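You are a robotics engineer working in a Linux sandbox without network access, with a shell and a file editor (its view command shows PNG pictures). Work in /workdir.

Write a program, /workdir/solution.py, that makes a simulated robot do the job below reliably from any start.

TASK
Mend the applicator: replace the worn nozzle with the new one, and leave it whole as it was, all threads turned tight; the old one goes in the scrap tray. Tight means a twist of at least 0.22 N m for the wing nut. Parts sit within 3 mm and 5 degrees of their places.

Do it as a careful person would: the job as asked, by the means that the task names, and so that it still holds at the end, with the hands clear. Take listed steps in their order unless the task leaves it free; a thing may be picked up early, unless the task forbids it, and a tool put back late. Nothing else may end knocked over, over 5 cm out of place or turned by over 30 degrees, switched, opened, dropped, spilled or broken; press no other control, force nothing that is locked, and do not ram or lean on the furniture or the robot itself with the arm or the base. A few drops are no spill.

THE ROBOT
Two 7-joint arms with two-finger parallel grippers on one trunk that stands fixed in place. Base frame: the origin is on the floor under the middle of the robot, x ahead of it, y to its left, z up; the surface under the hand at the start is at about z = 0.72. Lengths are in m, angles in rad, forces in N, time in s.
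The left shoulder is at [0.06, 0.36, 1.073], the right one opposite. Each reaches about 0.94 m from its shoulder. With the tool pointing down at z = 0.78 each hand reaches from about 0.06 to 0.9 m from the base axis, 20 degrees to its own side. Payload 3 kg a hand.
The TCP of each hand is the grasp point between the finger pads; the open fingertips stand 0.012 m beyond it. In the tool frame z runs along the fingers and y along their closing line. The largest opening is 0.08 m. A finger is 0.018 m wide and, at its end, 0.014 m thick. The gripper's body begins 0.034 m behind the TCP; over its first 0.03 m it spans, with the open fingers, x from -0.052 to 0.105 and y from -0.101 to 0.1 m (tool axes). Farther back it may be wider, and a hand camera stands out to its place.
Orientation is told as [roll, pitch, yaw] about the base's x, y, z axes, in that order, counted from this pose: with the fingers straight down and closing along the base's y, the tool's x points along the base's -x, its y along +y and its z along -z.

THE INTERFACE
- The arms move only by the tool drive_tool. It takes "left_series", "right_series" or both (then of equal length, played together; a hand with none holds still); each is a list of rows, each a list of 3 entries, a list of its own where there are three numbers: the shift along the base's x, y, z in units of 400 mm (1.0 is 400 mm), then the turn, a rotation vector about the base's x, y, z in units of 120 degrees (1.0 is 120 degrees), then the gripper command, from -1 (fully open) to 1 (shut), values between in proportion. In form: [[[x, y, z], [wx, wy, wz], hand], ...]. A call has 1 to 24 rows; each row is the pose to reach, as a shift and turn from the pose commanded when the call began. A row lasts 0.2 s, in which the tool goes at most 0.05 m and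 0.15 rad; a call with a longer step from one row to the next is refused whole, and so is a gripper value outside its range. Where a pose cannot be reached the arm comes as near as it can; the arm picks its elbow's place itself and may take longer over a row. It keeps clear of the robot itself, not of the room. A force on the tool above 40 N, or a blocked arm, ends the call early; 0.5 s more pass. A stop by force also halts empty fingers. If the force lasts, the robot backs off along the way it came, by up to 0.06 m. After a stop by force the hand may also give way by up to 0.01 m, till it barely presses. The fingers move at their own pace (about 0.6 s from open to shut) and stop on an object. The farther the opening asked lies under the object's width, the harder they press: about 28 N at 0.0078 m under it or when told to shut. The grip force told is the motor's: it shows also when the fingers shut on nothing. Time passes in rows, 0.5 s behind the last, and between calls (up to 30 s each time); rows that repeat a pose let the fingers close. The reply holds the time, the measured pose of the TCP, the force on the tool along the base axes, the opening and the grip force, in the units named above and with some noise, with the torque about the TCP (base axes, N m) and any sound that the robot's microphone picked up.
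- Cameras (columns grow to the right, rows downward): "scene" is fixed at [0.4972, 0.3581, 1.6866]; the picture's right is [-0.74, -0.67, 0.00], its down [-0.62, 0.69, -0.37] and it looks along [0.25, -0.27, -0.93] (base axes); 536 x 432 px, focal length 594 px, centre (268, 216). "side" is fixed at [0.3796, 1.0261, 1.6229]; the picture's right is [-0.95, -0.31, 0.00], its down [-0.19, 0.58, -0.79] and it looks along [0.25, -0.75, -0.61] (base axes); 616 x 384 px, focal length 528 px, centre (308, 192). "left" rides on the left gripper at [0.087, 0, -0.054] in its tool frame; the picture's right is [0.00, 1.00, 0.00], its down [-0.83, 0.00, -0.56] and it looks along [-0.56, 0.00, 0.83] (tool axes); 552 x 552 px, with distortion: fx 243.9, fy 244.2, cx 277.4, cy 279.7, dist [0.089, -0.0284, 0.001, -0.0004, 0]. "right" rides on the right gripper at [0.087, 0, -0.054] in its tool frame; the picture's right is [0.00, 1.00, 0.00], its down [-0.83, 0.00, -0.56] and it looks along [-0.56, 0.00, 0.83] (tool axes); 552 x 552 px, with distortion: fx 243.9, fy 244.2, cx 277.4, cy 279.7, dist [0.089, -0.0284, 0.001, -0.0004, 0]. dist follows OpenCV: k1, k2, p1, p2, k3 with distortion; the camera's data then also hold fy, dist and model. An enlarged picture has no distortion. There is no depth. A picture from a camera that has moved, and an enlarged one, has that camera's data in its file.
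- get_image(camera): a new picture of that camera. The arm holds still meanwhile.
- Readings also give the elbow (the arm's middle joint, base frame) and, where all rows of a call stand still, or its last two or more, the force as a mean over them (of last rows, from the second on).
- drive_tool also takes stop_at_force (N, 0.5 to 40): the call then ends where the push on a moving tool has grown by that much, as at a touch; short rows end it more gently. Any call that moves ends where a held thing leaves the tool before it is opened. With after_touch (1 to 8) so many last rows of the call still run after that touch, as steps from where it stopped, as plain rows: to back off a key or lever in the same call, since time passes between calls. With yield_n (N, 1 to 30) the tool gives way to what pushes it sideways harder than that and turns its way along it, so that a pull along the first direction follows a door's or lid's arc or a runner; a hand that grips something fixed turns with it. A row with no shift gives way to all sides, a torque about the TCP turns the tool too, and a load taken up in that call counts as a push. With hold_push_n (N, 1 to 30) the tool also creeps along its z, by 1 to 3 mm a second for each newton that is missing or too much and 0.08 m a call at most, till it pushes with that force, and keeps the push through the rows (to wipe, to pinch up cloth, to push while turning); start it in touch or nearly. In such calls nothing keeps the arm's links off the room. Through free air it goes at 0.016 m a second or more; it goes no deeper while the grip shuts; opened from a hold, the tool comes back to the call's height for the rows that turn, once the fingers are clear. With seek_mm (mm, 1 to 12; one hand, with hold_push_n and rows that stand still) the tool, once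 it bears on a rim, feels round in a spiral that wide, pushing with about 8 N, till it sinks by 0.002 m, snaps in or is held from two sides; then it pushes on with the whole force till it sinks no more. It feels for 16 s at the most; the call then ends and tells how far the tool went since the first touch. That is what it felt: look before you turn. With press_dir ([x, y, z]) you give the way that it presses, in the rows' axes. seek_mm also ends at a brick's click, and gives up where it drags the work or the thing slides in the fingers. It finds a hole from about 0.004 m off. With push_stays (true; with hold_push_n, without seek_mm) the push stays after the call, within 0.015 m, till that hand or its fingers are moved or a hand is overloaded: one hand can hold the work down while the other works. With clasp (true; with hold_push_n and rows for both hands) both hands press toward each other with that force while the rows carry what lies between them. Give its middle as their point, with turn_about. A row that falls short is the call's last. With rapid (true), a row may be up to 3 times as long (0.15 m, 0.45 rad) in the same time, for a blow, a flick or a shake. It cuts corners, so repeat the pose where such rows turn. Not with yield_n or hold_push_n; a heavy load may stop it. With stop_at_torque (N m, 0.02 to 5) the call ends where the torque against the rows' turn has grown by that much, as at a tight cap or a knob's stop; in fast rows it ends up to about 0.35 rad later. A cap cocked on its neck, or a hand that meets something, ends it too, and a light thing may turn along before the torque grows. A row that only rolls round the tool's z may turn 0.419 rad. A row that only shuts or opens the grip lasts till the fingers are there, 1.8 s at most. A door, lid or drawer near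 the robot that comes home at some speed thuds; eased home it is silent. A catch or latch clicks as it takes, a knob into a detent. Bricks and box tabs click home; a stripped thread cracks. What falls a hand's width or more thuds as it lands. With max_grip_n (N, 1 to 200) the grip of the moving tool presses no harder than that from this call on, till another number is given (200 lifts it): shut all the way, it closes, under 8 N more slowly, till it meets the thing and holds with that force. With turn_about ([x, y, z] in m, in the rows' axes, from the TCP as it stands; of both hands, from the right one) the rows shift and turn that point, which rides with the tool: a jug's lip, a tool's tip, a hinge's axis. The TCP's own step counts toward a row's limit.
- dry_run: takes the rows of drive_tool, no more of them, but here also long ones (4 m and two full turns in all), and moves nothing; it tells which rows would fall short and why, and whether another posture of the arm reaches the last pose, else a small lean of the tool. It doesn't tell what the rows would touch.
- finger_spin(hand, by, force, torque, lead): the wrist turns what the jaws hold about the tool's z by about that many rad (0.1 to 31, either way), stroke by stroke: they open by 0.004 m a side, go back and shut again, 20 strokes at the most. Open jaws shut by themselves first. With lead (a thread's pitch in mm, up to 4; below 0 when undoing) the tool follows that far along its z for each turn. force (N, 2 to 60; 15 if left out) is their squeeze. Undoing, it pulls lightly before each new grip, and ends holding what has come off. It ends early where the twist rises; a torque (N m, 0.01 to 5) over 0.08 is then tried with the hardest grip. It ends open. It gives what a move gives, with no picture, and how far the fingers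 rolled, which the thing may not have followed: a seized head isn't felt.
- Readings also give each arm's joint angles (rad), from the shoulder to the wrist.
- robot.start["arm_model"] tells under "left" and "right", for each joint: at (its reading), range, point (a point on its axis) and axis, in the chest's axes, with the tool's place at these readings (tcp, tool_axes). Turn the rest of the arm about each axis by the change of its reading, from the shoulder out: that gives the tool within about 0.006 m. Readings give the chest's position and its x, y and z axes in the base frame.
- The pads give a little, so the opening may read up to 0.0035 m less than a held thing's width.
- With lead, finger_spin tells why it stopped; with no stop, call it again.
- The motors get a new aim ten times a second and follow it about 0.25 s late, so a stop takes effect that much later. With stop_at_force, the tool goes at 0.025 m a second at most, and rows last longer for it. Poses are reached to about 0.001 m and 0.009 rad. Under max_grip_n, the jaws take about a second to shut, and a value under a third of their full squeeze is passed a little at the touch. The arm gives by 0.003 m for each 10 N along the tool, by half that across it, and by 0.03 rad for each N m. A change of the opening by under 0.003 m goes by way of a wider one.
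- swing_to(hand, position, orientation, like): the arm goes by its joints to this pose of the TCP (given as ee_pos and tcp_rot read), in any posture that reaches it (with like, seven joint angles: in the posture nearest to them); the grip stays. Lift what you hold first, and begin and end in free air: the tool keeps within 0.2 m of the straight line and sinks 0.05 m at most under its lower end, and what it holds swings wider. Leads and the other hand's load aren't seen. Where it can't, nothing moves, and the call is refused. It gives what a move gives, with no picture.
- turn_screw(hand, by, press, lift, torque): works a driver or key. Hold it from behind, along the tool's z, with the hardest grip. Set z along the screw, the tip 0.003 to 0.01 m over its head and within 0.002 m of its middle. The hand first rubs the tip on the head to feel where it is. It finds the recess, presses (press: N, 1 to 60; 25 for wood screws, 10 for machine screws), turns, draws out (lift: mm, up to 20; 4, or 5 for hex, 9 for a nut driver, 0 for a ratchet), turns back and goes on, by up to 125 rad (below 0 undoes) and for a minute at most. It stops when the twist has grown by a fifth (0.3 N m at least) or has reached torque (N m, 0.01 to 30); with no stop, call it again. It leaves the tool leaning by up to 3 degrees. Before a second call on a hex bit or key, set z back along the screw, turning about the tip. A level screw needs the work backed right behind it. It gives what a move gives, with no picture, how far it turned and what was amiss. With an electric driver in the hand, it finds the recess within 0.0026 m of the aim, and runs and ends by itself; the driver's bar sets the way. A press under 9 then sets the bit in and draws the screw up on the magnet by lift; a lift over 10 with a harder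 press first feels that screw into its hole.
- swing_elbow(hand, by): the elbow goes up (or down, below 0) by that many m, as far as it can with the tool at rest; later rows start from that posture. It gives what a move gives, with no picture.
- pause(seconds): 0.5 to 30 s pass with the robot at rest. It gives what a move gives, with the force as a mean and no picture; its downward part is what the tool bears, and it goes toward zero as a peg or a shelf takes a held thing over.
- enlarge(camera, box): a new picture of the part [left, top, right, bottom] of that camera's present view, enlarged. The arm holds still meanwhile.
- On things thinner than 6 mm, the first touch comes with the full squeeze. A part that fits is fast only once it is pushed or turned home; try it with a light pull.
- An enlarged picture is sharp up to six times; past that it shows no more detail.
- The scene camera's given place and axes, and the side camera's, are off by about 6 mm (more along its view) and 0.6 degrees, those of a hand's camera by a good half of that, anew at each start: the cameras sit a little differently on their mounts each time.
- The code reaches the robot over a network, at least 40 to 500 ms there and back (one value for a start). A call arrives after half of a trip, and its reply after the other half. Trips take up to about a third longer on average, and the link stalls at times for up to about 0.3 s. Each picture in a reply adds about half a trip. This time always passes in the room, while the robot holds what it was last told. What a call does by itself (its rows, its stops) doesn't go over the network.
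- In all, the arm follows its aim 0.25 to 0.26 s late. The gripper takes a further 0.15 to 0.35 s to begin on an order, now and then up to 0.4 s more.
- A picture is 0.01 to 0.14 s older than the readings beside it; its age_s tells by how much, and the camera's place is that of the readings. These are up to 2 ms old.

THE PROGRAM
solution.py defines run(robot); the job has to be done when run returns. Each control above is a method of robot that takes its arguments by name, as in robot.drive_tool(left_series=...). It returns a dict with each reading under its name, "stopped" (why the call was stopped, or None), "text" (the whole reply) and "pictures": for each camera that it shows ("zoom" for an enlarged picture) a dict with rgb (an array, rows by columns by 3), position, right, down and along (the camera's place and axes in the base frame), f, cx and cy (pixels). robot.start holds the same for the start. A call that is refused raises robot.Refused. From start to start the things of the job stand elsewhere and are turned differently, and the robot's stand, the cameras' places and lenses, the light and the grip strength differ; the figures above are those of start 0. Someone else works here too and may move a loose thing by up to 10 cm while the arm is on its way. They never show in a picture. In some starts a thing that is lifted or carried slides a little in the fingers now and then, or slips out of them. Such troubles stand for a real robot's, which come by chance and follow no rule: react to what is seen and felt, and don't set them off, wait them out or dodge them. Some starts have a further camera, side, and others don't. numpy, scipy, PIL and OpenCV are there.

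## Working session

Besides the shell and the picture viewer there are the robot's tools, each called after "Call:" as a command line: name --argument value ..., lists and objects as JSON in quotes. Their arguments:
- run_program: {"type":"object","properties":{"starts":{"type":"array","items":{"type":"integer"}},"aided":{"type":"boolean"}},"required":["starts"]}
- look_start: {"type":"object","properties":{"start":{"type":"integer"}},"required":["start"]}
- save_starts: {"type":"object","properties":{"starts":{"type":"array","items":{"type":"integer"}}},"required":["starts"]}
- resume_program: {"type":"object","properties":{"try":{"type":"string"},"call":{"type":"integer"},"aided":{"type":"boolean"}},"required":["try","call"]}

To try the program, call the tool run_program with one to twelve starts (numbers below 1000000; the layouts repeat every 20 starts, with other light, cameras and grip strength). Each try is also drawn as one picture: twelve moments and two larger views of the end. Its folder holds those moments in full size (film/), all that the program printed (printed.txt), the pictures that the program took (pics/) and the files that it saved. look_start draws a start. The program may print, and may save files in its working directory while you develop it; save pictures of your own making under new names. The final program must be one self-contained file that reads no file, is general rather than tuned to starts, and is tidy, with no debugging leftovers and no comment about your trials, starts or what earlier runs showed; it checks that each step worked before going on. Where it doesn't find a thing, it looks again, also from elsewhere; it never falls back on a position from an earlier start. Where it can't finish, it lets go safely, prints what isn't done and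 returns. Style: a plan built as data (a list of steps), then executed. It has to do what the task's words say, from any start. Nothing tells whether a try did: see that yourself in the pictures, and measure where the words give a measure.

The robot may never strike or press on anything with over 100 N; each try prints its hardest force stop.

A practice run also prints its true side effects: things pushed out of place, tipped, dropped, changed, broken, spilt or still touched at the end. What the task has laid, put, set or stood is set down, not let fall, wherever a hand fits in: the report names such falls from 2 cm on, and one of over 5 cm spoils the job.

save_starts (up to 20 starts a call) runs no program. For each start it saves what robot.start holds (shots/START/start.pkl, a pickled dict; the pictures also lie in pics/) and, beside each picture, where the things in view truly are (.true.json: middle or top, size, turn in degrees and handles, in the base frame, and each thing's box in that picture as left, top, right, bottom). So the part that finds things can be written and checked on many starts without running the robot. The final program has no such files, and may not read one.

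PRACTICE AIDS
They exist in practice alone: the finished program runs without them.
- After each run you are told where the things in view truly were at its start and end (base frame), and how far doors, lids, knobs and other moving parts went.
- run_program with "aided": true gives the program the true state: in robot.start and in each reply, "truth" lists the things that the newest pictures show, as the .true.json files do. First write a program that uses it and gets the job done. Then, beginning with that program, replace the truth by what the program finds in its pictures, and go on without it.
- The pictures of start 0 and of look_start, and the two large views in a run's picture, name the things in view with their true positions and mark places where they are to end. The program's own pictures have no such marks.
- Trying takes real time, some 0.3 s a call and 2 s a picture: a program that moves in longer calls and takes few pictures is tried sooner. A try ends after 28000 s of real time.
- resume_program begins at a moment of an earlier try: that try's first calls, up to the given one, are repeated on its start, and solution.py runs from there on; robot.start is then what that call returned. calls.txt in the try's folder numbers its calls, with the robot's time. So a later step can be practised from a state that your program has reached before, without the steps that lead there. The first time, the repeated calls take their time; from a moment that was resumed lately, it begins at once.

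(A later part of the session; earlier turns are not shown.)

```bash
cd /workdir && cat src/c_bench.py src/d_arm.py
```

```text
# ---------------------------------------------------------------- the height map

def surface_points(xs, ys, z, spacing=0.008):
    """Points spread over a level rectangle."""
    return box(*[np.linspace(low, high, 2 + int((high - low) / spacing)) for low, high in (xs, ys)], (z,))


HAND_BODY = np.vstack([surface_points((-0.032, 0.032), (-0.102, 0.102), 0.034),
                       surface_points((-0.064, 0.040), (-0.025, 0.025), 0.038),
                       surface_points((-0.080, 0.052), (-0.025, 0.025), 0.044),
                       surface_points((-0.096, -0.080), (-0.025, 0.025), 0.049),
                       surface_points((-0.108, 0.055), (-0.030, 0.030), 0.064, 0.02),
                       turned((0.10, 0.06), (0.15, 0.06), (0.20, 0.07))])
WRIST = np.vstack([turned((-0.06, 0.035), (-0.025, 0.065))[::2], -0.07 * UP])


def hand_points(opening):
    """Points on the hand's underside, in its own frame, with the room that the fingertips need to close."""
    gap = opening / 2
    finger = np.vstack([surface_points((-0.009, 0.009), (gap - 0.004, gap + 0.014), -0.012),
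                        surface_points((-0.010, 0.010), (gap, gap + 0.020), 0.009),
                        surface_points((-0.011, 0.011), (gap, gap + 0.026), 0.022)])
    return np.vstack([HAND_BODY, finger, finger * [1, -1, 1]])


class Grip(NamedTuple):
    frame: np.ndarray   # the hand's pose in the part's frame
    width: float        # of the part between the pads
    opening: float      # of the fingers on their way down
    extra: float        # a cost for being askew, end to end, off the middle or shallow


def grips_at(kind, hands, plays=(0.017,)):
    """The Grips for these hand poses in a part's frame, the fingers being wider than the part by one of the plays."""
    for hand in hands:
        x, y, z = carry(inv(hand), kind.points).T
        pinched, passed = y[(np.abs(x) < 0.009) & (z > -0.0105)], y[(np.abs(x) < 0.014) & (z > -0.014)]
        if len(pinched) < 8 or z.max() > 0.032:
            continue
        middle = (pinched.min() + pinched.max()) / 2
        line = np.abs(hand[:3, 1])
        skew = np.arccos(min(line.max() if kind.period == PI else max(line[2], np.hypot(*line[:2])), 1))
        extra = 4 * skew + 3 * line[2] + 25 * abs(hand[0, 3]) + 100 * max(0.006 - z.max(), 0)
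        for play in plays:
            opening = 2 * np.abs(passed - middle).max() + play
            if opening < 0.086:
                yield Grip(hand @ pose((0, middle, 0)), np.ptp(pinched), min(opening, 0.08), extra + 150 * (0.017 - play))


def usual_grips(kind):
    """The ways to hold an upright part so that its pose in the hand is well known."""
    return list(grips_at(kind, [pose(UP * kind.grip_height, spin, pitch)
                                for spin in kind.spins for pitch in kind.grip_pitches]))


def makeshift_grips(kind, frame):
    """Ways to get hold of a part in any pose, the fingers closing on a level line."""
    x, y, _ = tilt_axis(frame)
    hands = [pose(carry(frame, (shift, 0, kind.grip_height)) + UP * lift, np.arctan2(y, x) + yaw, pitch)
             for shift, lift in kind.grip_shifts for yaw in np.arange(16) * PI / 8
             for pitch in np.radians([-34, -24, -12, 0, 12, 24, 35, 44, 52])]
    points = hand_points(0.0)
    lacks = [max(kind.bottom(frame) + 0.002 - carry(hand, points)[:, 2].min(), 0) for hand in hands]
    hands = [inv(frame) @ shifted(hand, UP * lack) for hand, lack in zip(hands, lacks)]
    return list(grips_at(kind, hands, (0.017, 0.007)))


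def wood_mask(view):
    """The pixels that surely show the bench top."""
    other = cv2.medianBlur((~COLOURS['wood'](*view.tones, view.steel)).astype(np.uint8), 3) | view.blind
    return widened(~widened(other, 5), 4)


class Bench:
    """Where the bench is bare, and how tall the things on it are at most."""
    CELL = 0.005
    CORNER = np.array([0.35, -0.50])
    CELLS = (150, 260)
    WALL, SLOPE = 0.04, 1.8     # above a wall of this height, unknown things rise at this slope at most

    def __init__(self, views, level, solids):
        """Carve away the space through which the bench top shows; leave out the known solids."""
        self.level = level
        self.spots = self.CORNER + self.CELL * np.moveaxis(np.indices(self.CELLS), 0, 2)
        wood = [wood_mask(view) for view in views]
        tall, footing = np.zeros(self.CELLS), None
        for height in np.arange(0.002, 0.2, 0.008):
            asked = (tall > height - 0.004) | (height < self.WALL)
            points = np.column_stack([self.spots[asked], np.full(asked.sum(), level + height)])
            asked[asked] = ~np.any([view.at(mask, points) for view, mask in zip(views, wood)], axis=0)
            tall[asked] = height + 0.008
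            footing = asked if footing is None else footing
        pieces, _ = ndimage.label(ndimage.binary_opening(~footing, iterations=2))
        top = pieces == 1 + np.argmax(np.bincount(pieces.ravel())[1:])
        specks, _ = ndimage.label(footing)
        footing &= np.bincount(specks.ravel())[specks] > 8
        known = widened(self.painted(np.zeros(self.CELLS), solids) > 0, 3)
        inward = self.CELL * ndimage.distance_transform_edt(ndimage.binary_closing(footing & ~known, iterations=2))
        tall = np.where(known | ~widened(footing, 4), 0, np.minimum(tall, self.WALL + self.SLOPE * inward))
        self.off = ~np.maximum.accumulate(top, axis=0)
        self.ground = level + np.where(self.off, 0.02, tall)

    def painted(self, heights, solids):
        """A height map with these (shape, frame) pairs standing on it."""
        for shape, frame in solids:
            for piece in shape:
                points = carry(frame, piece)
                cells = np.round((points[:, 1::-1] - self.CORNER[::-1]) / self.CELL * 16).astype(np.int32)
                cover = cv2.fillConvexPoly(np.zeros(self.CELLS, np.uint8), cv2.convexHull(cells), 1, shift=4)
                heights = np.where(cover, np.maximum(heights, points[:, 2].max()), heights)
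        return heights

    def padded(self, solids, pad):
        """The heights with the solids, and everything wider by pad."""
        size = 2 * round(pad / self.CELL) + 1
        return cv2.dilate(self.painted(self.ground, solids), cv2.getStructuringElement(cv2.MORPH_ELLIPSE, (size, size)))

    def lookup(self, grid, points):
        cells = np.clip(np.round((points[..., :2] - self.CORNER) / self.CELL).astype(int), 0, np.array(self.CELLS) - 1)
        return grid[cells[..., 0], cells[..., 1]]

    def room(self, heights, frames, points, wrists):
        """For each frame, the least height above the map of its points and of the wrist that goes with it."""
        placed = np.concatenate([points @ frames[:, :3, :3].transpose(0, 2, 1) + frames[:, None, :3, 3],
                                 WRIST + wrists[:, None]], axis=1)
        return (placed[..., 2] - self.lookup(heights, placed)).min(1)


# ---------------------------------------------------------------- an arm

class Aim(NamedTuple):
    """A pose of the hand with its opening. The yaw is not wrapped: the wrist cannot go right round."""
    x: float
    y: float
    z: float
    yaw: float = 0.0
    pitch: float = 0.0
    roll: float = 0.0
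    opening: float = 0.08

    @property
    def frame(self):
        return pose(self[:3], self.yaw, self.pitch, self.roll)

    def but(self, **changes):
        return self._replace(**changes)

    def raised(self, by):
        return self._replace(z=self.z + by)


class Arm:
    """Moves one hand to absolute aims and keeps track of the pose last commanded."""
    ROWS = 24
    SHORT = 'the hand fell short of its aim'
    GIVE = np.array([0.00015, 0.00015, 0.0003])     # m for each N
    WRIST_MIDDLE, WRIST_PLAY = -0.785, 2.5          # the hand's yaw, counted from the arm's bearing
    UPPER_ARM, FOREARM = 0.3265, 0.3925

    def __init__(self, robot, side):
        self.robot, self.side = robot, side
        start = robot.start
        self.shoulder = np.add(start['chest position'], start['arm_model'][side]['point'][1])
        self.aim, self.home = Aim(0, 0, 0), Aim(*(self.shoulder + (0.45, -0.05, -0.05)))
        self.read(start)
        self.aim, self.first_joints = self.at, self.joints

    def read(self, reply):
        def reading(name):
            return reply[f'{self.side}_{name}']
        roll, pitch, yaw = reading('tcp_rot')
        yaw = self.aim.yaw + wrap(yaw - self.aim.yaw)
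        self.at = Aim(*reading('ee_pos'), yaw, pitch, roll, reading('grip_width'))
        self.joints = np.array(reading('joint angles'))
        self.force = np.array(reading('wrist_force'))
        self.twist = reading('wrist_torque')[2]
        self.stopped = reply['stopped']
        self.emptied = 'left the tool' in (self.stopped or '')

    def bearing(self, at):
        """The direction of a place from the shoulder."""
        return np.arctan2(at[..., 1] - self.shoulder[1], at[..., 0] - self.shoulder[0])

    def aim_for(self, frame, opening):
        roll, pitch, yaw = Rotation.from_matrix(frame[:3, :3]).as_euler('xyz')
        middle = self.bearing(frame[:3, 3]) + self.WRIST_MIDDLE
        return Aim(*frame[:3, 3], middle + wrap(yaw - middle), pitch, roll, opening)

    def wrists(self, frames):
        """Where the wrist is for each of these hand poses: behind the hand, and aside toward the shoulder."""
        axes = frames[:, :3, 2]
        behind = frames[:, :3, 3] + 0.207 * axes
        aside = np.cross(axes, np.cross(self.shoulder - behind, axes))
        return behind + 0.088 * aside / (np.linalg.norm(aside, axis=1, keepdims=True) + 1e-9)

    def spare_reach(self, frames):
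        """How much nearer than its full stretch the arm holds each of these hand poses."""
        return self.UPPER_ARM + self.FOREARM - np.linalg.norm(self.wrists(frames) - self.shoulder, axis=1)

    def wrist_bend(self, frames):
        """By how much the hand points farther back than the forearm does, the elbow being up."""
        span = self.wrists(frames) - self.shoulder
        length, out = np.linalg.norm(span, axis=1), np.linalg.norm(span[:, :2], axis=1)
        cosine = (length ** 2 + self.FOREARM ** 2 - self.UPPER_ARM ** 2) / (2 * self.FOREARM * length)
        dip = np.arctan2(-span[:, 2], out) + np.arccos(np.clip(cosine, -1, 1)) + 0.212
        return PI / 2 + np.arctan2((frames[:, :2, 2] * span[:, :2]).sum(1) / out, frames[:, 2, 2]) - dip

    def within_reach(self, aim):
        """The aim, drawn toward the shoulder if the arm would have to stretch for it."""
        short = max(0.014 - self.spare_reach(aim.frame[None])[0], 0)
        bearing = self.bearing(np.array(aim[:3]))
        return aim.but(x=aim.x - short * np.cos(bearing), y=aim.y - short * np.sin(bearing))

    def strain(self, frames):
        """How awkward these hand poses are for the arm; from about 10 on they are out of its range."""
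        spare = self.spare_reach(frames)
        yaw = np.arctan2(-frames[:, 0, 1], frames[:, 1, 1]) - self.bearing(frames[:, :3, 3])
        return (np.interp(spare, [-0.1, 0.004, 0.010, 0.030], [100, 10, 0.5, 0])
                + 20 * (np.abs(wrap(yaw - self.WRIST_MIDDLE)) > self.WRIST_PLAY) + 0.05 * np.abs(wrap(yaw))
                + np.interp(np.arccos(np.clip(frames[:, 2, 2], -1, 1)), [0, 1.1, 1.25, PI], [0, 1.1, 20, 100])
                + np.interp(self.wrist_bend(frames), [-0.46, -0.42, -0.25], [20, 1, 0]) + 20 * np.abs(frames[:, 2, 1]))

    def move(self, *aims, step=0.04, turn=0.14, hold=0, **guards):
        """Go straight from aim to aim. Returns whether one of the given guards ended the move."""
        path = [np.array(self.aim)]
        for aim in aims:
            start, change = path[-1], np.array(aim) - path[-1]
            count = max(np.linalg.norm(change[:3]) / step, np.abs(change[3:6]).sum() / turn, 1)
            path += [start + change * share for share in np.linspace(0, 1, int(np.ceil(count)) + 1)[1:]]
        path = path[1:] + [path[-1]] * hold
        for rows in np.array_split(np.array(path), np.ceil(len(path) / self.ROWS)):
            self.drive([Aim(*row) for row in rows], guards)
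            if self.stopped == self.SHORT:
                raise OutOfReach(self.SHORT)
            if self.emptied or self.stopped and not guards:
                raise Trouble(f'a move was stopped ({self.stopped})')
            if self.stopped:
                return True
        return False

    def drive(self, aims, guards):
        """One call of drive_tool."""
        origin, spin, rows = self.aim, np.zeros(3), []
        for aim in aims:
            turn = Rotation.from_matrix(aim.frame[:3, :3] @ origin.frame[:3, :3].T).as_rotvec()
            other_way = turn * (1 - 2 * PI / max(np.linalg.norm(turn), 1e-9))
            spin = min(turn, other_way, key=lambda way: np.linalg.norm(way - spin))
            rows.append([(np.subtract(aim[:3], origin[:3]) / 0.4).tolist(), (spin / np.radians(120)).tolist(),
                         float(np.clip(1 - aim.opening / 0.04, -1, 1))])
        self.aim = aims[-1]
        try:
            self.read(self.robot.drive_tool(**{f'{self.side}_series': rows}, **guards))
        except self.robot.Refused as reason:
            self.aim = origin
            raise Trouble(f'a move was refused ({reason})')
        aim, felt = np.array(self.aim), np.array(self.at.but(opening=self.aim.opening))
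        felt[:3] -= self.GIVE * self.force
        if 'seek_mm' in guards:
            aim[:3] = felt[:3]
        elif self.stopped and 'the measured one' in self.stopped:
            aim = np.array(self.at.but(opening=self.aim.opening))
        elif self.stopped:
            aim = np.where(np.abs(aim - felt) > 0.0015, felt, aim)
        elif np.linalg.norm(felt[:3] - aim[:3]) > 0.006 or np.abs(felt - aim)[3:6].max() > 0.15:
            aim, self.stopped = felt, self.SHORT
        elif np.linalg.norm(self.force) < 3 and abs(self.twist) < 0.15:
            aim += 0.25 * (felt - aim)
        self.aim = Aim(*aim)

    @property
    def wound_up(self):
        """Whether the joints that turn the upper arm have drifted toward their ends."""
        return np.abs(self.joints - self.first_joints)[[0, 2]].max() > 2.0

    def unwind(self, aim):
        """Swing to an aim in free air, in a posture like the first."""
        try:
            reply = self.robot.swing_to(hand=self.side, position=list(aim[:3]), like=self.first_joints.tolist(),
                                        orientation=[aim.roll, aim.pitch, aim.yaw])
        except self.robot.Refused as reason:
            raise Trouble(f'a swing was refused ({reason})')
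        self.aim = aim
        self.read(reply)
        self.aim = self.at.but(opening=aim.opening)

    def set_opening(self, opening):
        self.move(self.aim.but(opening=opening))

    def lower(self, z, step=0.002):
        """Go down to z, or till something is touched. Returns whether it was."""
        return self.move(self.aim.but(z=z), step=step, stop_at_force=4)
```

```bash
cd /workdir && cat src/e_job.py
```

```text
# ---------------------------------------------------------------- looking

SURE = 0.75         # least agreement of outline and colour for a part to count as seen
SURE_ALL_ROUND = 0.69   # the same, for close views from all sides


class Watcher:
    """What the left hand knows of the bench, how it gets about and how it looks for things."""

    def __init__(self, robot):
        self.robot = robot
        self.arm = Arm(robot, 'left')
        self.mount = inv(self.arm.at.frame) @ camera_frame(robot.start['pictures']['left'])
        self.correction = np.eye(4)
        self.wood = self.applicator = self.bench = None
        self.parts = {}
        self.seats = {}                 # where the applicator's parts belong
        self.held = self.grip = None    # the part in the hand, and the hand's pose in its frame
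        self.width = 0.0                # the opening at which it was gripped
        self.firm = False               # whether its pose in the hand is well known
        self.bumps = []                 # hand poses that met something unforeseen or were out of reach

    # What is where.

    @property
    def level(self):
        return self.applicator[2, 3] - PLATE_SEAT

    def solids(self, without=None):
        """The applicator and the parts that lie about, as (shape, frame) pairs."""
        return [(BODY + STUDS, self.applicator)] + [
            (part.kind.shape, part.frame) for part in self.parts.values()
            if part.frame is not None and not part.lost and part not in (without, self.held)]

    def obstacles(self, without=None):
        """The solids, with the tray open at the top."""
        return [(TRAY_WALLS if shape is TRAY else shape, frame) for shape, frame in self.solids(without)]

    def in_the_way(self, part):
        """Whatever may hide a part."""
        held = [] if self.held in (None, part) else [(self.held.kind.shape, self.held.frame)]
        return self.obstacles(without=part) + held

    def review_hold(self):
        """Bring the held part's pose up to date. Returns what has gone wrong with it, if anything."""
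        part, opening = self.held, self.arm.at.opening
        if not part:
            return None
        part.frame = self.arm.at.frame @ inv(self.grip)
        if self.arm.emptied or opening < (0.63 * self.width if self.firm else 0.003):
            self.held, part.lost = None, True
            return f'the {part.name} slipped out of the fingers'
        if self.firm and opening < self.width - 0.003:
            part.frame = shifted(part.frame, -0.02 * UP)
            self.grip, self.firm = inv(part.frame) @ self.arm.at.frame, False
            return f'the {part.name} has slid far down in the fingers'
        return None

    def check_hold(self):
        if mishap := self.review_hold():
            raise Trouble(mishap)

    # Getting about.

    def room_under(self, aims, pad):
        """For each aim, how far the hand and its load could sink before they meet something."""
        points = hand_points(self.arm.at.opening if self.held else max(aim.opening for aim in aims))
        if self.held:
            points = np.vstack([points, carry(inv(self.grip), self.held.kind.points)])
        frames = np.array([aim.frame for aim in aims])
        return self.bench.room(self.bench.padded(self.obstacles(), pad), frames, points, self.arm.wrists(frames))

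    def travel(self, goal):
        """Go to an aim, just high enough to clear everything; where the map shows no room, by feel."""
        if self.arm.wound_up:
            self.rise(0.3)
            self.arm.unwind(self.arm.home.but(opening=self.arm.aim.opening))
        start = self.arm.aim
        change = np.subtract(goal, start)
        count = int(max(np.linalg.norm(change[:2]) / 0.035, np.abs(change[3:6]).sum() / 0.13)) + 1
        line = [self.arm.within_reach(Aim(*(start + change * share))) for share in np.arange(1, count) / count]
        line = [start, *line, goal]
        if np.linalg.norm(change[:2]) > 0.006 or np.abs(change[3:6]).sum() > 0.1:
            margin = 0.012 if not self.held else 0.018 if self.firm else 0.035
            need = np.array([aim.z for aim in line]) + np.maximum(margin - self.room_under(line, 0.02), 0)
            need = ndimage.maximum_filter1d(need, 3)
            need = np.minimum(np.maximum.accumulate(need), np.maximum.accumulate(need[::-1])[::-1])
            line = [aim.but(z=z) for aim, z in zip(line, need)]
            line.insert(1, line[0])
        lack = max(0.002 - self.room_under([goal], 0.005)[0], 0)
        line[-1] = goal.but(z=max(line[-1].z, goal.z + lack))
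        try:
            for leg in (line, [goal.raised(lack)]) if self.held else (line + [goal.raised(lack)],):
                self.arm.move(*leg, step=0.018 if self.held else 0.045, hold=1)
                self.check_hold()
        except Trouble:
            if self.arm.stopped and not self.arm.emptied:
                self.bumps.append(goal.frame)
            raise
        if lack:
            self.descend(goal)

    def descend(self, goal):
        """Lower the hand to an aim, feeling for anything in its way."""
        touched = self.arm.move(goal, step=0.005, stop_at_force=5)
        self.check_hold()
        if touched and self.arm.at.z > goal.z + 0.003:
            self.bumps.append(goal.frame)
            raise Trouble('the hand met something on its way down')

    # Seeing.

    def look(self):
        picture = self.robot.get_image(camera='left')['pictures']['left']
        if self.wood is None:
            self.wood = bench_colour(picture)
        view = View(picture, self.mount, self.correction, self.arm.at.opening, self.wood)
        if self.applicator is not None:
            self.mark_known(view)
        return view

    def mark_known(self, view):
        """Note where the applicator's steel shows in a view, and the parts that could be taken for others."""
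        plate = self.parts['clamp plate']
        view.steel = view.draw(BODY + STUDS, self.applicator, grow=2)
        if not plate.lost and plate.frame[2, 3] > self.applicator[2, 3] - 0.01:
            view.steel &= ~view.draw(PLATE, plate.frame)
        for colour, other in (('black', 'grey'), ('grey', 'black')):
            view.lookalikes[colour] = np.zeros(view.size, bool)
            for part in self.parts.values():
                if part.kind.colour == other and not part.lost:
                    view.lookalikes[colour] |= view.draw(part.kind.shape, part.frame, grow=2)

    def views_round(self, xy, height):
        """Pictures of a place from four sides, from this height above the bench or as low as there is room."""
        arm, views = self.arm, []
        yaws = arm.bearing(xy) + np.array([-2.8, -1.35, 0.1, 1.55])
        for yaw in yaws if arm.aim.yaw < yaws.mean() else yaws[::-1]:
            x, y = xy - 0.3 * (height - 0.07) * np.array([np.cos(yaw), np.sin(yaw)])
            aim = arm.within_reach(Aim(x, y, self.level + height, yaw, opening=0.0 if self.held else 0.08))
            with suppress(OutOfReach):
                self.travel(arm.within_reach(aim.raised(max(0.018 - self.room_under([aim], 0.02)[0], 0))))
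            views.append(self.look())
        return views

    def confirm(self, part, views, axes=LEVEL):
        """Whether the part shows about where it is thought to be; if so, its pose is renewed."""
        frame = fit(part.kind, part.frame, views, axes)
        seen = agreement(part.kind, frame, views, self.in_the_way(part)) > SURE
        if seen:
            part.frame = frame
        return seen

    def sightings(self, part, views, centres, fallen):
        """(agreement, pose) pairs for a part near these centres, best first; none off the bench or on its twin."""
        kind, found = part.kind, []
        for centre in centres:
            nearest = sorted(views, key=lambda view: view.distance(centre))[:5 if fallen else 8]
            found += locate(kind, nearest, self.in_the_way(part), self.level, centre, fallen)
        twins = [kind.centre(frame) for shape, frame in self.solids(without=part) if shape is kind.shape]
        return best_first((score, frame) for score, frame in found
                          if all(np.linalg.norm(kind.centre(frame) - twin) > 0.015 for twin in twins)
                          and not (self.bench and self.bench.lookup(self.bench.off, kind.centre(frame))))

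    def likely_places(self, part, views):
        """Where these views show a part's colour in what should be empty space, close above a footing."""
        bench, heights, size = self.bench, SPACE[..., 2], np.ptp(part.kind.corners[:, 1:], axis=0).max()
        empty = between(heights, self.level, self.level + size)
        if part.frame is not None:
            ground = np.where(bench.ground > self.level + 0.03, bench.ground, self.level)
            ground = bench.painted(ground, self.obstacles(without=part))
            ceiling = ndimage.maximum_filter(ground, 9) + size
            empty = (between(heights, bench.lookup(ground, SPACE), bench.lookup(ceiling, SPACE))
                     & ~bench.lookup(widened(bench.off, 1), SPACE))
        return clumps(part.kind, views, self.in_the_way(part), empty)

    def examine(self, part, frame):
        """Whether a part shows from close by about at this pose, however it lies there; if so, its pose is renewed."""
        kind, centre = part.kind, part.kind.centre(frame)
        views = self.views_round(centre[:2], carry(frame, kind.corners)[:, 2].max() - self.level + 0.05)
        found = self.sightings(part, views, [centre], kind is not SCRAP_TRAY)
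        part.lost = not found or found[0][0] < SURE_ALL_ROUND
        if not part.lost:
            part.frame = found[0][1] if part.frame is None else kind.like(found[0][1], part.frame)
        return not part.lost

    def search(self, part):
        """Find a part: first round the place where it was, then all over the bench."""
        kind = part.kind
        x, y = self.applicator[:2, 3]
        places = [(x - 0.06, y), (x - 0.08, y - 0.18), (x + 0.05, y - 0.28), (x - 0.08, y + 0.13), (x + 0.08, y - 0.08)]
        if part.frame is not None:
            places.insert(0, kind.centre(part.frame)[:2])
        seat = [kind.centre(self.seats[part.name]) + 0.004 * UP] if part.name in self.seats else []
        part.lost, views, tried = True, [], []
        for place in places:
            self.rise(0.19)
            views += self.views_round(np.array(place), 0.19)
            hunches = []
            for centre in [*self.likely_places(part, views), *seat]:
                if all(np.linalg.norm(centre - other) > 0.015 for other in tried):
                    hunches += self.sightings(part, views, [centre], kind is not SCRAP_TRAY)[:1]
                if hunches and hunches[-1][0] > SURE:
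                    break
            for score, frame in best_first(hunches)[:2]:
                if score > 0.5 and all(np.linalg.norm(kind.centre(frame) - other) > 0.015 for other in tried):
                    tried.append(kind.centre(frame))
                    self.rise(0.19)
                    if self.examine(part, frame):
                        return
        raise Trouble(f'the {part.name} is nowhere to be seen')

    def rise(self, height):
        """Go straight up, if the hand is not that high above the bench."""
        aim = self.arm.aim
        if aim.z < self.level + height - 0.02:
            self.arm.move(self.arm.within_reach(aim.but(z=self.level + height)), step=0.018 if self.held else 0.04)
            self.check_hold()


# ---------------------------------------------------------------- fetching and putting

HOVER = 0.055       # the hand looks at a part from this far above its grip
CRAMPED = 7.0       # the cost from which the map shows no room for the hand
HOPELESS = 20.0


class Worker(Watcher):
    """Chooses grips and places, and moves parts with them. Places are (pose, extra cost) pairs."""

    def __init__(self, robot):
        super().__init__(robot)
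        self.reserved = []      # (shape, frame) pairs: room that is kept free for the plate

    # Choosing.

    def cost_function(self, part):
        """A function that tells how bad hand poses at a part are, for lack of room or of reach."""
        obstacles = self.obstacles(without=part)
        maps = [(self.bench.padded(obstacles, pad), weight) for pad, weight in ((0.0, 8), (0.005, 2), (0.015, 0.8))]

        def cost(frames, opening, rough=False):
            strain = self.arm.strain(frames)
            total = np.where(strain < 10, strain, 100)
            able = frames[strain < 10]
            points, wrists = hand_points(opening)[::7 if rough else 1], self.arm.wrists(able)
            for heights, weight in maps[:1] if rough else maps:
                room = self.bench.room(heights, able, points, wrists)
                total[strain < 10] += weight * np.interp(room, [-0.05, -0.004, 0.002], [2, 1, 0])
            for bump in self.bumps:
                total += 5 * ((np.abs(frames - bump)[:, :3, :3] < 0.35).all((1, 2))
                              & (np.abs(frames - bump)[:, :2, 3] < 0.02).all(1))
            return total
        return cost

    def best_move(self, part, grips, places, held=False):
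        """The (cost, grip, pose) that serves best for gripping a part and taking it to one of the places."""
        cost = self.cost_function(part)
        frames, extra = np.array([frame for frame, _ in places]), np.array([extra for _, extra in places])
        here = [0.0 if held else grip.extra + cost((part.frame @ grip.frame)[None], grip.opening)[0] for grip in grips]
        best = (np.inf, None, None)
        for first, grip in sorted(zip(here, grips), key=lambda pair: pair[0]):
            if first + extra.min() >= best[0]:
                break
            rough = first + extra + cost(frames @ grip.frame, grip.opening, rough=True)
            few = np.argsort(rough)[:300]
            few = few[rough[few] < best[0]]
            if len(few):
                totals = first + extra[few] + cost(frames[few] @ grip.frame, grip.opening)
                if totals.min() < best[0]:
                    best = (totals.min(), grip, frames[few[totals.argmin()]])
        return best

    def choose_place(self, places):
        """The best of the places for the held part."""
        grip = Grip(self.grip, self.width, min(self.arm.at.opening + 0.017, 0.08), 0.0)
        return self.best_move(self.held, [grip], places, held=True)[2]

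    def free_places(self, part, tilt=0.0, spacing=2):
        """Bare spots where a part can be put out of the way, leaning by tilt."""
        bench, kind = self.bench, part.kind
        solids = self.solids(without=part) + ([] if kind is CLAMP_PLATE else self.reserved)
        room = bench.CELL * ndimage.distance_transform_edt(bench.painted(bench.ground, solids) < bench.level + 0.005)
        to_edge = bench.CELL * ndimage.distance_transform_edt(~bench.off)
        spots = bench.spots[::spacing, ::spacing].reshape(-1, 2)
        frames = np.array([shifted(np.eye(4), (*xy, bench.level)) for xy in spots[bench.lookup(room, spots) > 0.03]])
        frames = frames[self.arm.spare_reach(frames) > 0.012]
        frames = np.concatenate([frames @ pose(yaw=yaw) for yaw in np.arange(-PI, PI, PI / 4)])
        lying = kind.resting(tilted(part.frame, tilt), np.zeros(2), 0.0)
        lying = pose(yaw=-np.arctan2(*(tilt_axis(lying) if tilt else lying[:3, 0])[1::-1])) @ lying
        corners = carry(lying, kind.corners)
        outline = surface_points(*zip(corners.min(0)[:2], corners.max(0)[:2]), 0, 0.02)
        placed = outline @ frames[:, :3, :3].transpose(0, 2, 1) + frames[:, None, :3, 3]
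        spots = frames[:, :2, 3]
        extra = (np.interp(bench.lookup(room, placed).min(1), [0.005, 0.02, 0.045], [20, 2, 0])
                 + np.interp(bench.lookup(to_edge, placed).min(1), [0.015, 0.035, 0.07], [20, 2, 0])
                 + 5 * np.linalg.norm(spots - part.frame[:2, 3], axis=1))
        for other in self.parts.values():
            if other is not part and other.kind in (SCRAP_TRAY, NEW_NOZZLE):
                extra += np.interp(np.linalg.norm(spots - other.frame[:2, 3], axis=1), [0.06, 0.13], [2, 0])
        return [(frames[i] @ lying, extra[i]) for i in np.argsort(extra)[:1500]]

    def righting_costs(self, part, frames):
        """How bad it would be to grip a part in each of these like poses so that it can be stood up."""
        cost, kind, frame = self.cost_function(part), part.kind, frames[0]
        x, y, _ = tilt_axis(frame)
        at = np.append(kind.centre(frame)[:2], max(kind.centre(frame)[2], self.level + 0.018))
        hands = [pose(at, np.arctan2(-x, y), 0.8), pose(at, np.arctan2(x, -y), -0.5)]
        return np.min([cost(frames @ inv(frame) @ hand, 0.06) for hand in hands], axis=0)

    def regrip_costs(self, part, frames):
        """How bad it would be to take a usual grip on a part that has settled from each of these poses."""
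        cost, grips = self.cost_function(part), usual_grips(part.kind)
        upright = np.array([pose((*frame[:2, 3], self.level), heading(frame)) for frame in frames])
        return np.min([cost(upright @ grip.frame, grip.opening, rough=True)
                       for grip in grips[::1 + len(grips) // 20]], axis=0)

    def better_places(self, part):
        """Places in the open for a part that lies or is held badly; the more upright, the better."""
        kind, places = part.kind, []
        for share in (0.0, 0.5, 1.0):
            frames, extra = zip(*self.free_places(part, share * kind.rights_from, 4))
            places += zip(frames, extra + self.regrip_costs(part, frames) + share)
        for rest in kind.rests[1:]:
            if rest < lean(part.frame) + 0.4:
                frames, extra = zip(*self.free_places(part, rest, 4))
                places += zip(frames, extra + self.righting_costs(part, np.array(frames)) + 4 + 1.5 * rest)
        return [(frame, extra + 5 * sum(apart(frame, other) < 0.025 and abs(lean(frame) - lean(other)) < 0.6
                                        for other in part.awkward)) for frame, extra in places]

    # Doing.

    def take(self, part, places, look=True):
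        """Get a part into a firm grip in which it can go to one of the places, rearranging it first if need be."""
        for _ in range(12):
            if self.held and self.firm:
                return
            if self.held:
                self.set_down(self.choose_place(self.better_places(part)))
            elif part.lost:
                self.search(part)
                look = False
            else:
                self.reach_for(part, places, look)
                look = True
        raise Trouble(f'the {part.name} cannot be got into a firm grip')

    def choose_grip(self, part, places):
        """A grip for a part, and whether it is one of the usual ones that lead straight to the places."""
        usual = (np.inf, None)
        if lean(part.frame) < 0.1:
            usual = self.best_move(part, usual_grips(part.kind), places)
        if usual[0] - min(extra for _, extra in places) < CRAMPED:
            return usual[1], True
        part.awkward.append(part.frame)
        makeshift = self.best_move(part, makeshift_grips(part.kind, part.frame), self.better_places(part))
        if min(usual[0], makeshift[0]) > HOPELESS + 10:
            part.lost = True
            raise Trouble(f'the {part.name} lies where the hand cannot get at it')
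        return (usual[1], True) if usual[0] < makeshift[0] + 3 else (makeshift[1], False)

    def reach_for(self, part, places, look):
        """Go to a part and, unless a look shows that it is not as expected, grip and lift it."""
        planned = part.frame
        grip, usual = self.choose_grip(part, places)
        self.travel(self.arm.aim_for(planned @ grip.frame, grip.opening).raised(HOVER))
        if look:
            part.lost = not self.confirm(part, [self.look()])
        if part.lost or apart(planned, part.frame) > 0.006:
            return
        if part.kind.period < PI and usual:
            part.frame = shifted(planned, part.frame[:3, 3] - planned[:3, 3])
        goal = self.arm.aim_for(part.frame @ grip.frame, grip.opening)
        self.arm.move(goal.raised(HOVER))
        part.lost = True
        self.descend(goal)
        self.arm.set_opening(0.0)
        width = self.arm.at.opening
        if abs(width - grip.width) > 0.005 if usual else width < 0.004:
            self.bumps += [] if usual else [goal.frame]
            raise Trouble(f'the fingers did not close on the {part.name} as they should')
        part.frame, part.lost = shifted(self.arm.at.frame @ inv(grip.frame), UP * (goal.z - self.arm.at.z)), False
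        if usual and part.kind.slips:
            part.frame = seen_in_hand(part.kind, part.frame, self.look(), ALONG_PADS)
        self.hold(part, inv(part.frame) @ self.arm.at.frame, usual)
        self.lift(0.03)

    def hold(self, part, grip, firm):
        self.held, self.grip, self.width, self.firm = part, grip, self.arm.at.opening, firm
        self.check_hold()

    def lift(self, height):
        """Draw the held part straight up; if it is caught, let it down again."""
        start, part = self.arm.aim, self.held
        caught = self.arm.move(start.raised(height), step=0.005, stop_at_force=12)
        self.check_hold()
        if caught:
            self.arm.lower(start.z)
            self.release()
            part.lost = True
            self.bumps.append(start.frame)
            raise Trouble(f'the {part.name} does not come up')

    def check_grip(self):
        """See whether the held part has slid between the pads, and to where."""
        part = self.held
        if self.firm and part.kind.slips:
            view = self.look()
            part.frame = seen_in_hand(part.kind, view.hand @ inv(self.grip), view, part.kind.slips)
            self.grip = inv(part.frame) @ view.hand

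    def aim_to_put(self, frame):
        return self.arm.aim_for(frame @ self.grip, 0.0)

    def release(self):
        self.held = None
        self.arm.set_opening(min(self.arm.at.opening + 0.017, 0.08))

    def back_off(self):
        self.arm.move(self.arm.aim.raised(HOVER), step=0.02, hold=1)

    def set_down(self, place):
        """Put the held part down at this pose, let go and look at it."""
        part, slack = self.held, 0.012 if self.firm else 0.022
        self.travel(self.aim_to_put(place).raised(slack + 0.013))
        self.check_grip()
        goal = self.aim_to_put(place)
        self.arm.move(goal.raised(slack + 0.004))
        touched = self.arm.lower(goal.z - slack)
        self.check_hold()
        if not touched or self.arm.at.z > goal.z + slack + 0.001:
            self.bumps.append(goal.frame)
            raise Trouble(f'the {part.name} found no footing where it was to stand')
        self.release()
        part.frame = part.kind.settled(part.frame, part.kind.bottom(place))
        self.back_off()
        if not (self.firm and self.confirm(part, [self.look()])) and not self.examine(part, part.frame):
            self.search(part)

    def push_home(self, seat, entry, slack):
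        """Lower the held part on to its seat, which it enters this much higher, and let go."""
        part = self.held
        for _ in range(3):
            self.travel(self.aim_to_put(seat).raised(entry + 0.010))
            self.check_grip()
            goal = self.aim_to_put(seat)
            self.arm.move(goal.raised(entry + 0.005), hold=1)
            self.arm.lower(goal.z - 0.004)
            self.check_hold()
            if part.frame[2, 3] > seat[2, 3] + slack:
                self.arm.move(self.arm.aim, hold=2, hold_push_n=6, seek_mm=5, press_dir=[0, 0, -1])
                self.check_hold()
            if abs(part.frame[2, 3] - seat[2, 3]) < slack and apart(part.frame, seat) < 0.006:
                self.release()
                return
            self.lift(goal.z + entry + 0.010 - self.arm.aim.z)
        self.firm = False
        raise Trouble(f'the {part.name} does not go into its place')
```

```bash
cd /workdir && cat src/f_steps.py
```

```text
# ---------------------------------------------------------------- the job

STUD_SIDE = {'left nut': -1, 'right nut': 1}
HUB_WIDTH, NUT_OPENING = 0.017, 0.034
TIGHT = 0.22            # N m, as the task asks
TIGHTEN_TO = 0.65


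class Job(Worker):
    """The steps of the plan. Each can be called again after a Trouble."""

    def __init__(self, robot):
        super().__init__(robot)
        self.parts = {name: Part(name, kind) for name, kind in [
            ('clamp plate', CLAMP_PLATE), ('worn nozzle', WORN_NOZZLE), ('new nozzle', NEW_NOZZLE),
            ('left nut', WING_NUT), ('right nut', WING_NUT), ('scrap tray', SCRAP_TRAY)]}
        self.undone = dict.fromkeys(STUD_SIDE, 0.0)  # radians by which each nut stands above its seat
        self.thread = dict.fromkeys(STUD_SIDE, 0.0)  # radians from each nut's seat to its thread's end
        self.on_stud = set(STUD_SIDE)

    # Getting ready.

    def clear_right_arm(self):
        arm = Arm(self.robot, 'right')
        arm.move(Aim(*(arm.shoulder + (0.29, -0.14, -0.02))))

    def picture_from(self, *aims):
        self.arm.move(*aims, hold=2)
        return self.look()

    def find_plate(self):
        """Pictures from high above the bench, and the clamp plate's pose in them."""
        views, plain = [], replace(CLAMP_PLATE, creases=())
        height = BENCH_ABOUT + PLATE_SEAT
        for x in (0.58, 0.68, 0.48):
            views += [self.picture_from(Aim(x, y, BENCH_ABOUT + 0.29)) for y in (0.32, 0.12, -0.08)]
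            centres = clumps(plain, views, (), between(SPACE[..., 2] - height, -0.009, 0.021))
            for score, plate in best_first(locate(plain, views, (), height, centre, False)[0] for centre in centres):
                if score > 0.48:
                    return views, pose(plate[:3, 3], wrap(heading(plate) + PI / 2, PI) - PI / 2)
        raise Trouble('the applicator is nowhere to be seen')

    def survey(self):
        """Calibrate the camera on the applicator, feel its height, find the parts and map the bench."""
        views, plate = self.find_plate()
        x, y, z = plate[:3, 3]
        high, near = Aim(x, y, z + 0.20), Aim(x, y, z + 0.095)
        views += [self.picture_from(high.but(x=x - 0.04, y=y - 0.2, yaw=-PI / 2)),
                  self.picture_from(high.but(y=y + 0.05, yaw=-PI / 2))]
        close = [self.picture_from(near.but(yaw=yaw)) for yaw in (-PI / 2, -0.5, 0.5, 1.4)]
        x, y = calibrate(views + close, plate)[0][:2, 3]
        tip = z + NOZZLE_SEAT + 0.061 + 0.012
        self.arm.move(Aim(x, y, tip + 0.025, 1.4), Aim(x, y, tip + 0.025, 1.4, opening=0.0))
        if not self.arm.lower(tip - 0.03):
            raise Trouble('the hand did not feel the nozzle where it was seen')
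        plate[2, 3] += self.arm.at.z - tip
        self.arm.move(near.but(yaw=1.4, opening=0.0))
        views += close + [self.picture_from(high.but(yaw=1.4)),
                          self.picture_from(high.but(x=x - 0.04, y=y - 0.2, yaw=1.2))]
        for _ in range(2):
            self.applicator, self.correction = calibrate(views, plate)
            plate = self.applicator
            for view in views:
                view.correct(self.correction)
        self.note_seats()
        for name in ('clamp plate', 'worn nozzle', *STUD_SIDE):
            self.parts[name].frame = self.seats[name].copy()
        for view in views:
            self.mark_known(view)
        for name in STUD_SIDE:
            self.see_wings(self.parts[name], close)
        if not self.confirm(self.parts['clamp plate'], close):
            raise Trouble('what was taken for the applicator does not look like it')
        self.map_bench(views)

    def map_bench(self, views):
        loose = [self.parts['new nozzle'], self.parts['scrap tray']]
        for part in loose:
            part.frame = None
            found = self.sightings(part, views, self.likely_places(part, views), False)
            part.frame = found[0][1] if found and found[0][0] > SURE else None
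        self.bench = Bench(views, self.level, self.solids())
        for part in loose:
            if part.frame is None:
                self.search(part)
                self.bench = Bench(views, self.level, self.solids())

    def note_seats(self):
        socket = shifted(self.applicator, UP * NOZZLE_SEAT)
        self.seats = {'clamp plate': self.applicator, 'worn nozzle': socket, 'new nozzle': socket}
        for name, side in STUD_SIDE.items():
            self.seats[name] = self.applicator @ pose((side * STUD_SPAN, 0, NUT_SEAT))

    def see_wings(self, nut, views):
        """Find which way the wings of a nut on its stud point."""
        frames = [pose(nut.frame[:3, 3], yaw) for yaw in np.arange(0, PI, PI / 24)]
        nut.frame = max(frames, key=lambda frame: agreement(WING_NUT, frame, views))

    # The nuts.

    def find_nut(self, name):
        """The nut of this name. If it has been lost, look for it and note whether it is on its stud."""
        nut, seat = self.parts[name], self.seats[name]
        if nut.lost:
            self.search(nut)
            if (apart(nut.frame, seat) < 0.004 and lean(nut.frame) < 0.25
                    and 0 < nut.frame[2, 3] - seat[2, 3] + 0.004 < STUD_TOP - NUT_SEAT + 0.003):
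                self.on_stud.add(name)
            else:
                self.on_stud.discard(name)
        return nut

    def stroke_ends(self, nut):
        """The hand's yaws between which it turns a nut."""
        high = self.arm.bearing(self.seats[nut.name][:3, 3]) + 1.7
        return high - PI, high

    def nut_aim(self, nut, yaw):
        x, y, z = self.seats[nut.name][:3, 3]
        return Aim(x, y, z + self.undone[nut.name] * THREAD_LEAD + WING_NUT.grip_height, yaw, opening=NUT_OPENING)

    def grip_nut(self, nut, yaw):
        """Take the fingers over the wings to this yaw, and shut them on the hub."""
        arm, goal = self.arm, self.nut_aim(nut, yaw)
        above = goal.raised(0.026)
        if np.linalg.norm(np.subtract(arm.aim[:3], goal[:3])) < 0.008:
            arm.move(arm.aim.but(opening=NUT_OPENING), above.but(yaw=arm.aim.yaw), above, goal.raised(0.012), goal,
                     goal.but(opening=0.0), turn=0.4)
        else:
            self.travel(above)
            self.see_wings(nut, [self.look()])
            goal = goal.but(yaw=yaw + wrap(heading(nut.frame) - yaw, PI))
            arm.move(goal.raised(0.026))
            self.descend(goal)
            arm.set_opening(0.0)
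        if abs(arm.at.opening - HUB_WIDTH) > 0.004:
            nut.lost = True
            raise Trouble(f'the fingers did not close on the hub of the {nut.name}')

    def turn_nut(self, nut, yaw, **how):
        """Turn the gripped nut until the hand has this yaw, following the thread."""
        arm, start = self.arm, self.arm.aim
        stopped = arm.move(start.but(yaw=yaw).raised((yaw - start.yaw) * THREAD_LEAD), **how)
        self.undone[nut.name] += arm.aim.yaw - start.yaw
        nut.frame = pose(self.seats[nut.name][:3, 3] + UP * self.undone[nut.name] * THREAD_LEAD, arm.aim.yaw)
        return stopped

    def feel_stud(self, name):
        """Correct a stud's place by the side force on the hand that grips its nut."""
        self.seats[name][:2, 3] += np.clip(0.4 * (self.arm.GIVE * self.arm.force)[:2], -0.0004, 0.0004)

    def thread_holds(self):
        """Pull lightly on the gripped nut."""
        before = self.arm.at.z
        self.arm.move(self.arm.aim.raised(0.0035), hold=2)
        return self.arm.at.z - before < 0.0014

    def unscrew(self, name):
        """Turn a nut until it lifts off its stud."""
        nut = self.find_nut(name)
        low, high = self.stroke_ends(nut)
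        while name in self.on_stud:
            if self.undone[name] > 24 * PI:
                raise Trouble(f'the {name} does not come off')
            self.grip_nut(nut, low - 0.4 + (heading(nut.frame) - low + 0.4) % PI)
            if self.undone[name] < 0.8:
                self.turn_nut(nut, min(self.arm.aim.yaw + 0.8, high), turn=0.07)
            self.turn_nut(nut, high, turn=0.4)
            self.feel_stud(name)
            if self.thread_holds():
                self.thread[name] = self.undone[name] + PI
                continue
            self.undone[name] = self.thread[name]
            self.on_stud.remove(name)
            self.hold(nut, pose(UP * WING_NUT.grip_height), True)
            if self.arm.move(self.arm.aim.raised(0.014), step=0.003, stop_at_force=7) and self.arm.force[2] < -2:
                self.held = None
                self.on_stud.add(name)
                self.thread[name] += PI
                self.arm.move(self.nut_aim(nut, high).but(opening=0.0))
            self.check_hold()

    def remove_nut(self, name):
        self.unscrew(name)
        self.put_aside(name)

    def put_on_stud(self, name):
        """Stand a nut on its stud and turn it until a pull shows that the thread has caught."""
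        nut = self.find_nut(name)
        low, high = self.stroke_ends(nut)
        if name not in self.on_stud:
            start = self.seats[name][:3, 3] + UP * self.thread[name] * THREAD_LEAD
            places = [(pose(start, high + spin), 0.0) for spin in WING_NUT.spins]
            self.take(nut, places)
            seat = min(places, key=lambda place: abs(self.aim_to_put(place[0]).yaw - high))[0]
            self.push_home(seat, self.applicator[2, 3] + STUD_TOP - start[2], 0.0035)
            self.on_stud.add(name)
        for _ in range(3):
            self.undone[name] = self.thread[name]
            for _ in range(2):
                self.grip_nut(nut, high + 0.4 - (high + 0.4 - heading(nut.frame)) % PI)
                self.arm.move(self.arm.aim.raised(-0.001))
                self.turn_nut(nut, low, turn=0.3)
            self.arm.move(self.arm.aim.raised(0.001))
            if self.thread_holds():
                return
            self.arm.lower(self.arm.aim.z - 0.006)
        self.on_stud.remove(name)
        raise Trouble(f'the thread of the {name} does not catch')

    def threaded_nut(self, name):
        nut = self.find_nut(name)
        if name not in self.on_stud:
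            self.put_on_stud(name)
        return nut

    def leave_nut(self):
        self.arm.set_opening(NUT_OPENING)
        self.back_off()

    def run_down(self, name):
        """Turn a nut nearly down to where it sat, so that the plate stays level."""
        nut = self.threaded_nut(name)
        low, high = self.stroke_ends(nut)
        while self.undone[name] > PI + 0.3:
            self.grip_nut(nut, high + 0.4 - (high + 0.4 - heading(nut.frame)) % PI)
            if self.turn_nut(nut, max(low, self.arm.aim.yaw - self.undone[name] + PI), turn=0.4, stop_at_torque=0.3):
                break
        self.leave_nut()

    def tighten(self, name):
        """Turn a nut till it resists, then in small steps till it bears a steady twist well above tight."""
        arm, nut = self.arm, self.threaded_nut(name)
        low, high = self.stroke_ends(nut)
        while self.undone[name] > -6 * PI:
            self.grip_nut(nut, high + 0.8 - (high + 0.8 - heading(nut.frame)) % PI)
            resists = self.turn_nut(nut, low, turn=0.07, stop_at_torque=0.4)
            while resists and arm.aim.yaw > low - 0.5:
                self.turn_nut(nut, arm.aim.yaw - 0.07, hold=3)
                if arm.twist > TIGHTEN_TO:
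                    print(f'the {name} is tight: it bore {arm.twist:.2f} N m ({TIGHT} asked)')
                    arm.move(arm.aim.but(yaw=arm.aim.yaw + 0.12))
                    self.leave_nut()
                    return
        raise Trouble(f'the {name} does not get tight')

    # The other parts.

    def reserve_room(self):
        """Keep the best bare spot for the plate, with room for the fingers beside it."""
        plate = self.parts['clamp plate']
        place = self.best_move(plate, usual_grips(CLAMP_PLATE), self.free_places(plate))[2]
        self.reserved = [(PLATE + [box((-0.01, 0.01), (-0.05, 0.05), (0, 0.012))], place)]

    def put_aside(self, name):
        part = self.parts[name]
        self.take(part, self.free_places(part))
        self.set_down(self.choose_place(self.free_places(part)))

    def clear_plate(self):
        """Find the plate and, if it lies on or against the applicator, put it aside."""
        plate = self.parts['clamp plate']
        if plate.lost:
            self.search(plate)
        if self.held or plate.kind.centre(plate.frame)[2] > self.level + 0.015:
            self.put_aside(plate.name)

    def tray_places(self):
        """Poses for a nozzle in the tray, from its middle toward the arm."""
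        at = self.parts['scrap tray'].frame[:3, 3] + UP * TRAY_FLOOR
        bearing = self.arm.bearing(at)
        return [(pose(at - off * np.array([np.cos(bearing), np.sin(bearing), 0]), spin), 12 * off)
                for off in (0.0, 0.012, 0.024) for spin in WORN_NOZZLE.spins]

    def in_tray(self, part):
        x, y, z = carry(inv(self.parts['scrap tray'].frame), part.kind.centre(part.frame))
        return max(abs(x), abs(y)) < 0.052 and z < 0.04

    def scrap_worn_nozzle(self):
        worn, tray = self.parts['worn nozzle'], self.parts['scrap tray']
        self.take(worn, self.tray_places(), look=not self.is_seated(worn))
        for _ in range(4):
            if tray.lost:
                self.search(tray)
            planned = tray.frame
            self.travel(self.aim_to_put(self.choose_place(self.tray_places())).raised(0.045))
            tray.lost = not self.confirm(tray, [self.look()])
            if not tray.lost and apart(planned, tray.frame) < 0.01:
                break
        else:
            raise Trouble('the scrap tray does not stay where it was seen')
        self.set_down(self.choose_place(self.tray_places()))
        if not self.in_tray(worn):
            raise Trouble('the worn nozzle is not in the tray')

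    def is_seated(self, part):
        off = np.linalg.norm(part.frame[:3, 3] - self.seats[part.name][:3, 3])
        return not part.lost and part is not self.held and off < 0.003 and lean(part.frame) < np.radians(5)

    def fit_part(self, name, spins, entry):
        """Fetch a part, push it home at one of the (spin, extra cost) pairs and see that it sits there."""
        part, seat = self.parts[name], self.seats[name]
        if part.lost or self.is_seated(part) and not self.examine(part, seat):
            self.search(part)
        if self.is_seated(part):
            return
        places = [(seat @ pose(yaw=spin), extra) for spin, extra in spins]
        self.take(part, places)
        self.push_home(self.choose_place(places), entry, 0.004)
        part.frame = pose(seat[:3, 3], heading(part.frame))
        self.back_off()
        if not (self.confirm(part, [self.look()]) and self.is_seated(part)):
            part.lost = True
            raise Trouble(f'the {name} does not sit in its place')

    def fit_new_nozzle(self):
        self.fit_part('new nozzle', [(spin, 0.0) for spin in NEW_NOZZLE.spins], BODY_TOP - NOZZLE_SEAT)

    def fit_plate(self):
        self.fit_part('clamp plate', [(0.0, 0.0), (PI, 3.0)], NOZZLE_SEAT + 0.061)

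    def inspect(self):
        """Measure from all sides how the parts sit."""
        views = self.views_round(self.applicator[:2, 3], 0.165)
        for name in ('clamp plate', 'new nozzle', *STUD_SIDE):
            part = self.parts[name]
            if part.kind is WING_NUT:
                self.see_wings(part, views)
            seen = self.confirm(part, views, FREE if part.kind is CLAMP_PLATE else SHIFTS)
            off = np.linalg.norm(part.frame[:3, 3] - self.seats[name][:3, 3])
            if not seen or off > 0.003 or lean(part.frame) > np.radians(5):
                raise Trouble(f'the {name} is not seen in its place')
            print(f'the {name} sits {off * 1000:.1f} mm from its place and leans {np.degrees(lean(part.frame)):.1f} deg')

    def look_into_tray(self):
        """See that the worn nozzle is still in the tray; if not, put it there again."""
        worn, tray = self.parts['worn nozzle'], self.parts['scrap tray']
        if not self.held:
            views = self.views_round(tray.frame[:2, 3], 0.15)
            for part in (tray, worn):
                if part.lost or not self.confirm(part, views):
                    self.search(part)
        if self.held or not self.in_tray(worn):
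            self.scrap_worn_nozzle()

    # Coming away.

    def recover(self):
        """After a Trouble: get the hand into free air, with whatever it still holds."""
        arm = self.arm
        if mishap := self.review_hold():
            print(mishap)
        if not self.held:
            arm.set_opening(float(np.clip(arm.at.opening + 0.017, NUT_OPENING, 0.08)))
        arm.move(arm.within_reach(arm.aim.raised(0.04)), step=0.005, stop_at_force=15)
        self.check_hold()

    def let_go(self):
        """Put down whatever is held."""
        if self.held:
            try:
                self.set_down(self.choose_place(self.better_places(self.held)))
            except Trouble:
                if self.held:
                    self.arm.lower(self.level, step=0.004)
                    self.release()

    def withdraw(self):
        arm = self.arm
        arm.move(arm.within_reach(arm.aim.but(z=max(arm.aim.z, arm.home.z - 0.05))), arm.home)


class Step(NamedTuple):
    words: str
    action: callable
    args: tuple = ()
    repairs: tuple = ()     # steps that set things right again before another attempt


PLATE_ASIDE = Step('put the clamp plate aside', Job.clear_plate)
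FIT_NOZZLE = Step('fit the new nozzle', Job.fit_new_nozzle)
PLAN = [
    Step('move the right arm out of the way', Job.clear_right_arm),
    Step('survey the bench', Job.survey),
    Step('find room for the clamp plate', Job.reserve_room),
    Step('unscrew the left nut and put it aside', Job.remove_nut, ('left nut',)),
    Step('unscrew the right nut and put it aside', Job.remove_nut, ('right nut',)),
    PLATE_ASIDE,
    Step('put the worn nozzle in the scrap tray', Job.scrap_worn_nozzle),
    FIT_NOZZLE,
    Step('fit the clamp plate', Job.fit_plate, repairs=(PLATE_ASIDE, FIT_NOZZLE)),
    Step('start the left nut on its stud', Job.put_on_stud, ('left nut',)),
    Step('run the left nut down', Job.run_down, ('left nut',)),
    Step('start the right nut on its stud', Job.put_on_stud, ('right nut',)),
    Step('run the right nut down', Job.run_down, ('right nut',)),
    Step('tighten the right nut', Job.tighten, ('right nut',)),
    Step('tighten the left nut', Job.tighten, ('left nut',)),
    Step('try the right nut again', Job.tighten, ('right nut',)),
    Step('inspect the applicator', Job.inspect),
    Step('look into the scrap tray', Job.look_into_tray),
]
ATTEMPTS = 7


def carry_out(job, step):
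    """Whether the step could be done within a few attempts."""
    for attempt in range(ATTEMPTS):
        try:
            if attempt:
                job.recover()
                if not all(carry_out(job, repair) for repair in step.repairs):
                    return False
            step.action(job, *step.args)
            return True
        except Trouble as trouble:
            print(f'{step.words}: {trouble}')
    return False


def run(robot):
    job = Job(robot)
    left = list(PLAN)
    while left and carry_out(job, left[0]):
        print(f'done: {left.pop(0).words}')
    if left:
        carry_out(job, Step('let go', Job.recover))
        carry_out(job, Step('put down what is held', Job.let_go))
        print('NOT DONE: ' + '; '.join(step.words for step in left))
    carry_out(job, Step('withdraw the hand', Job.withdraw))
```

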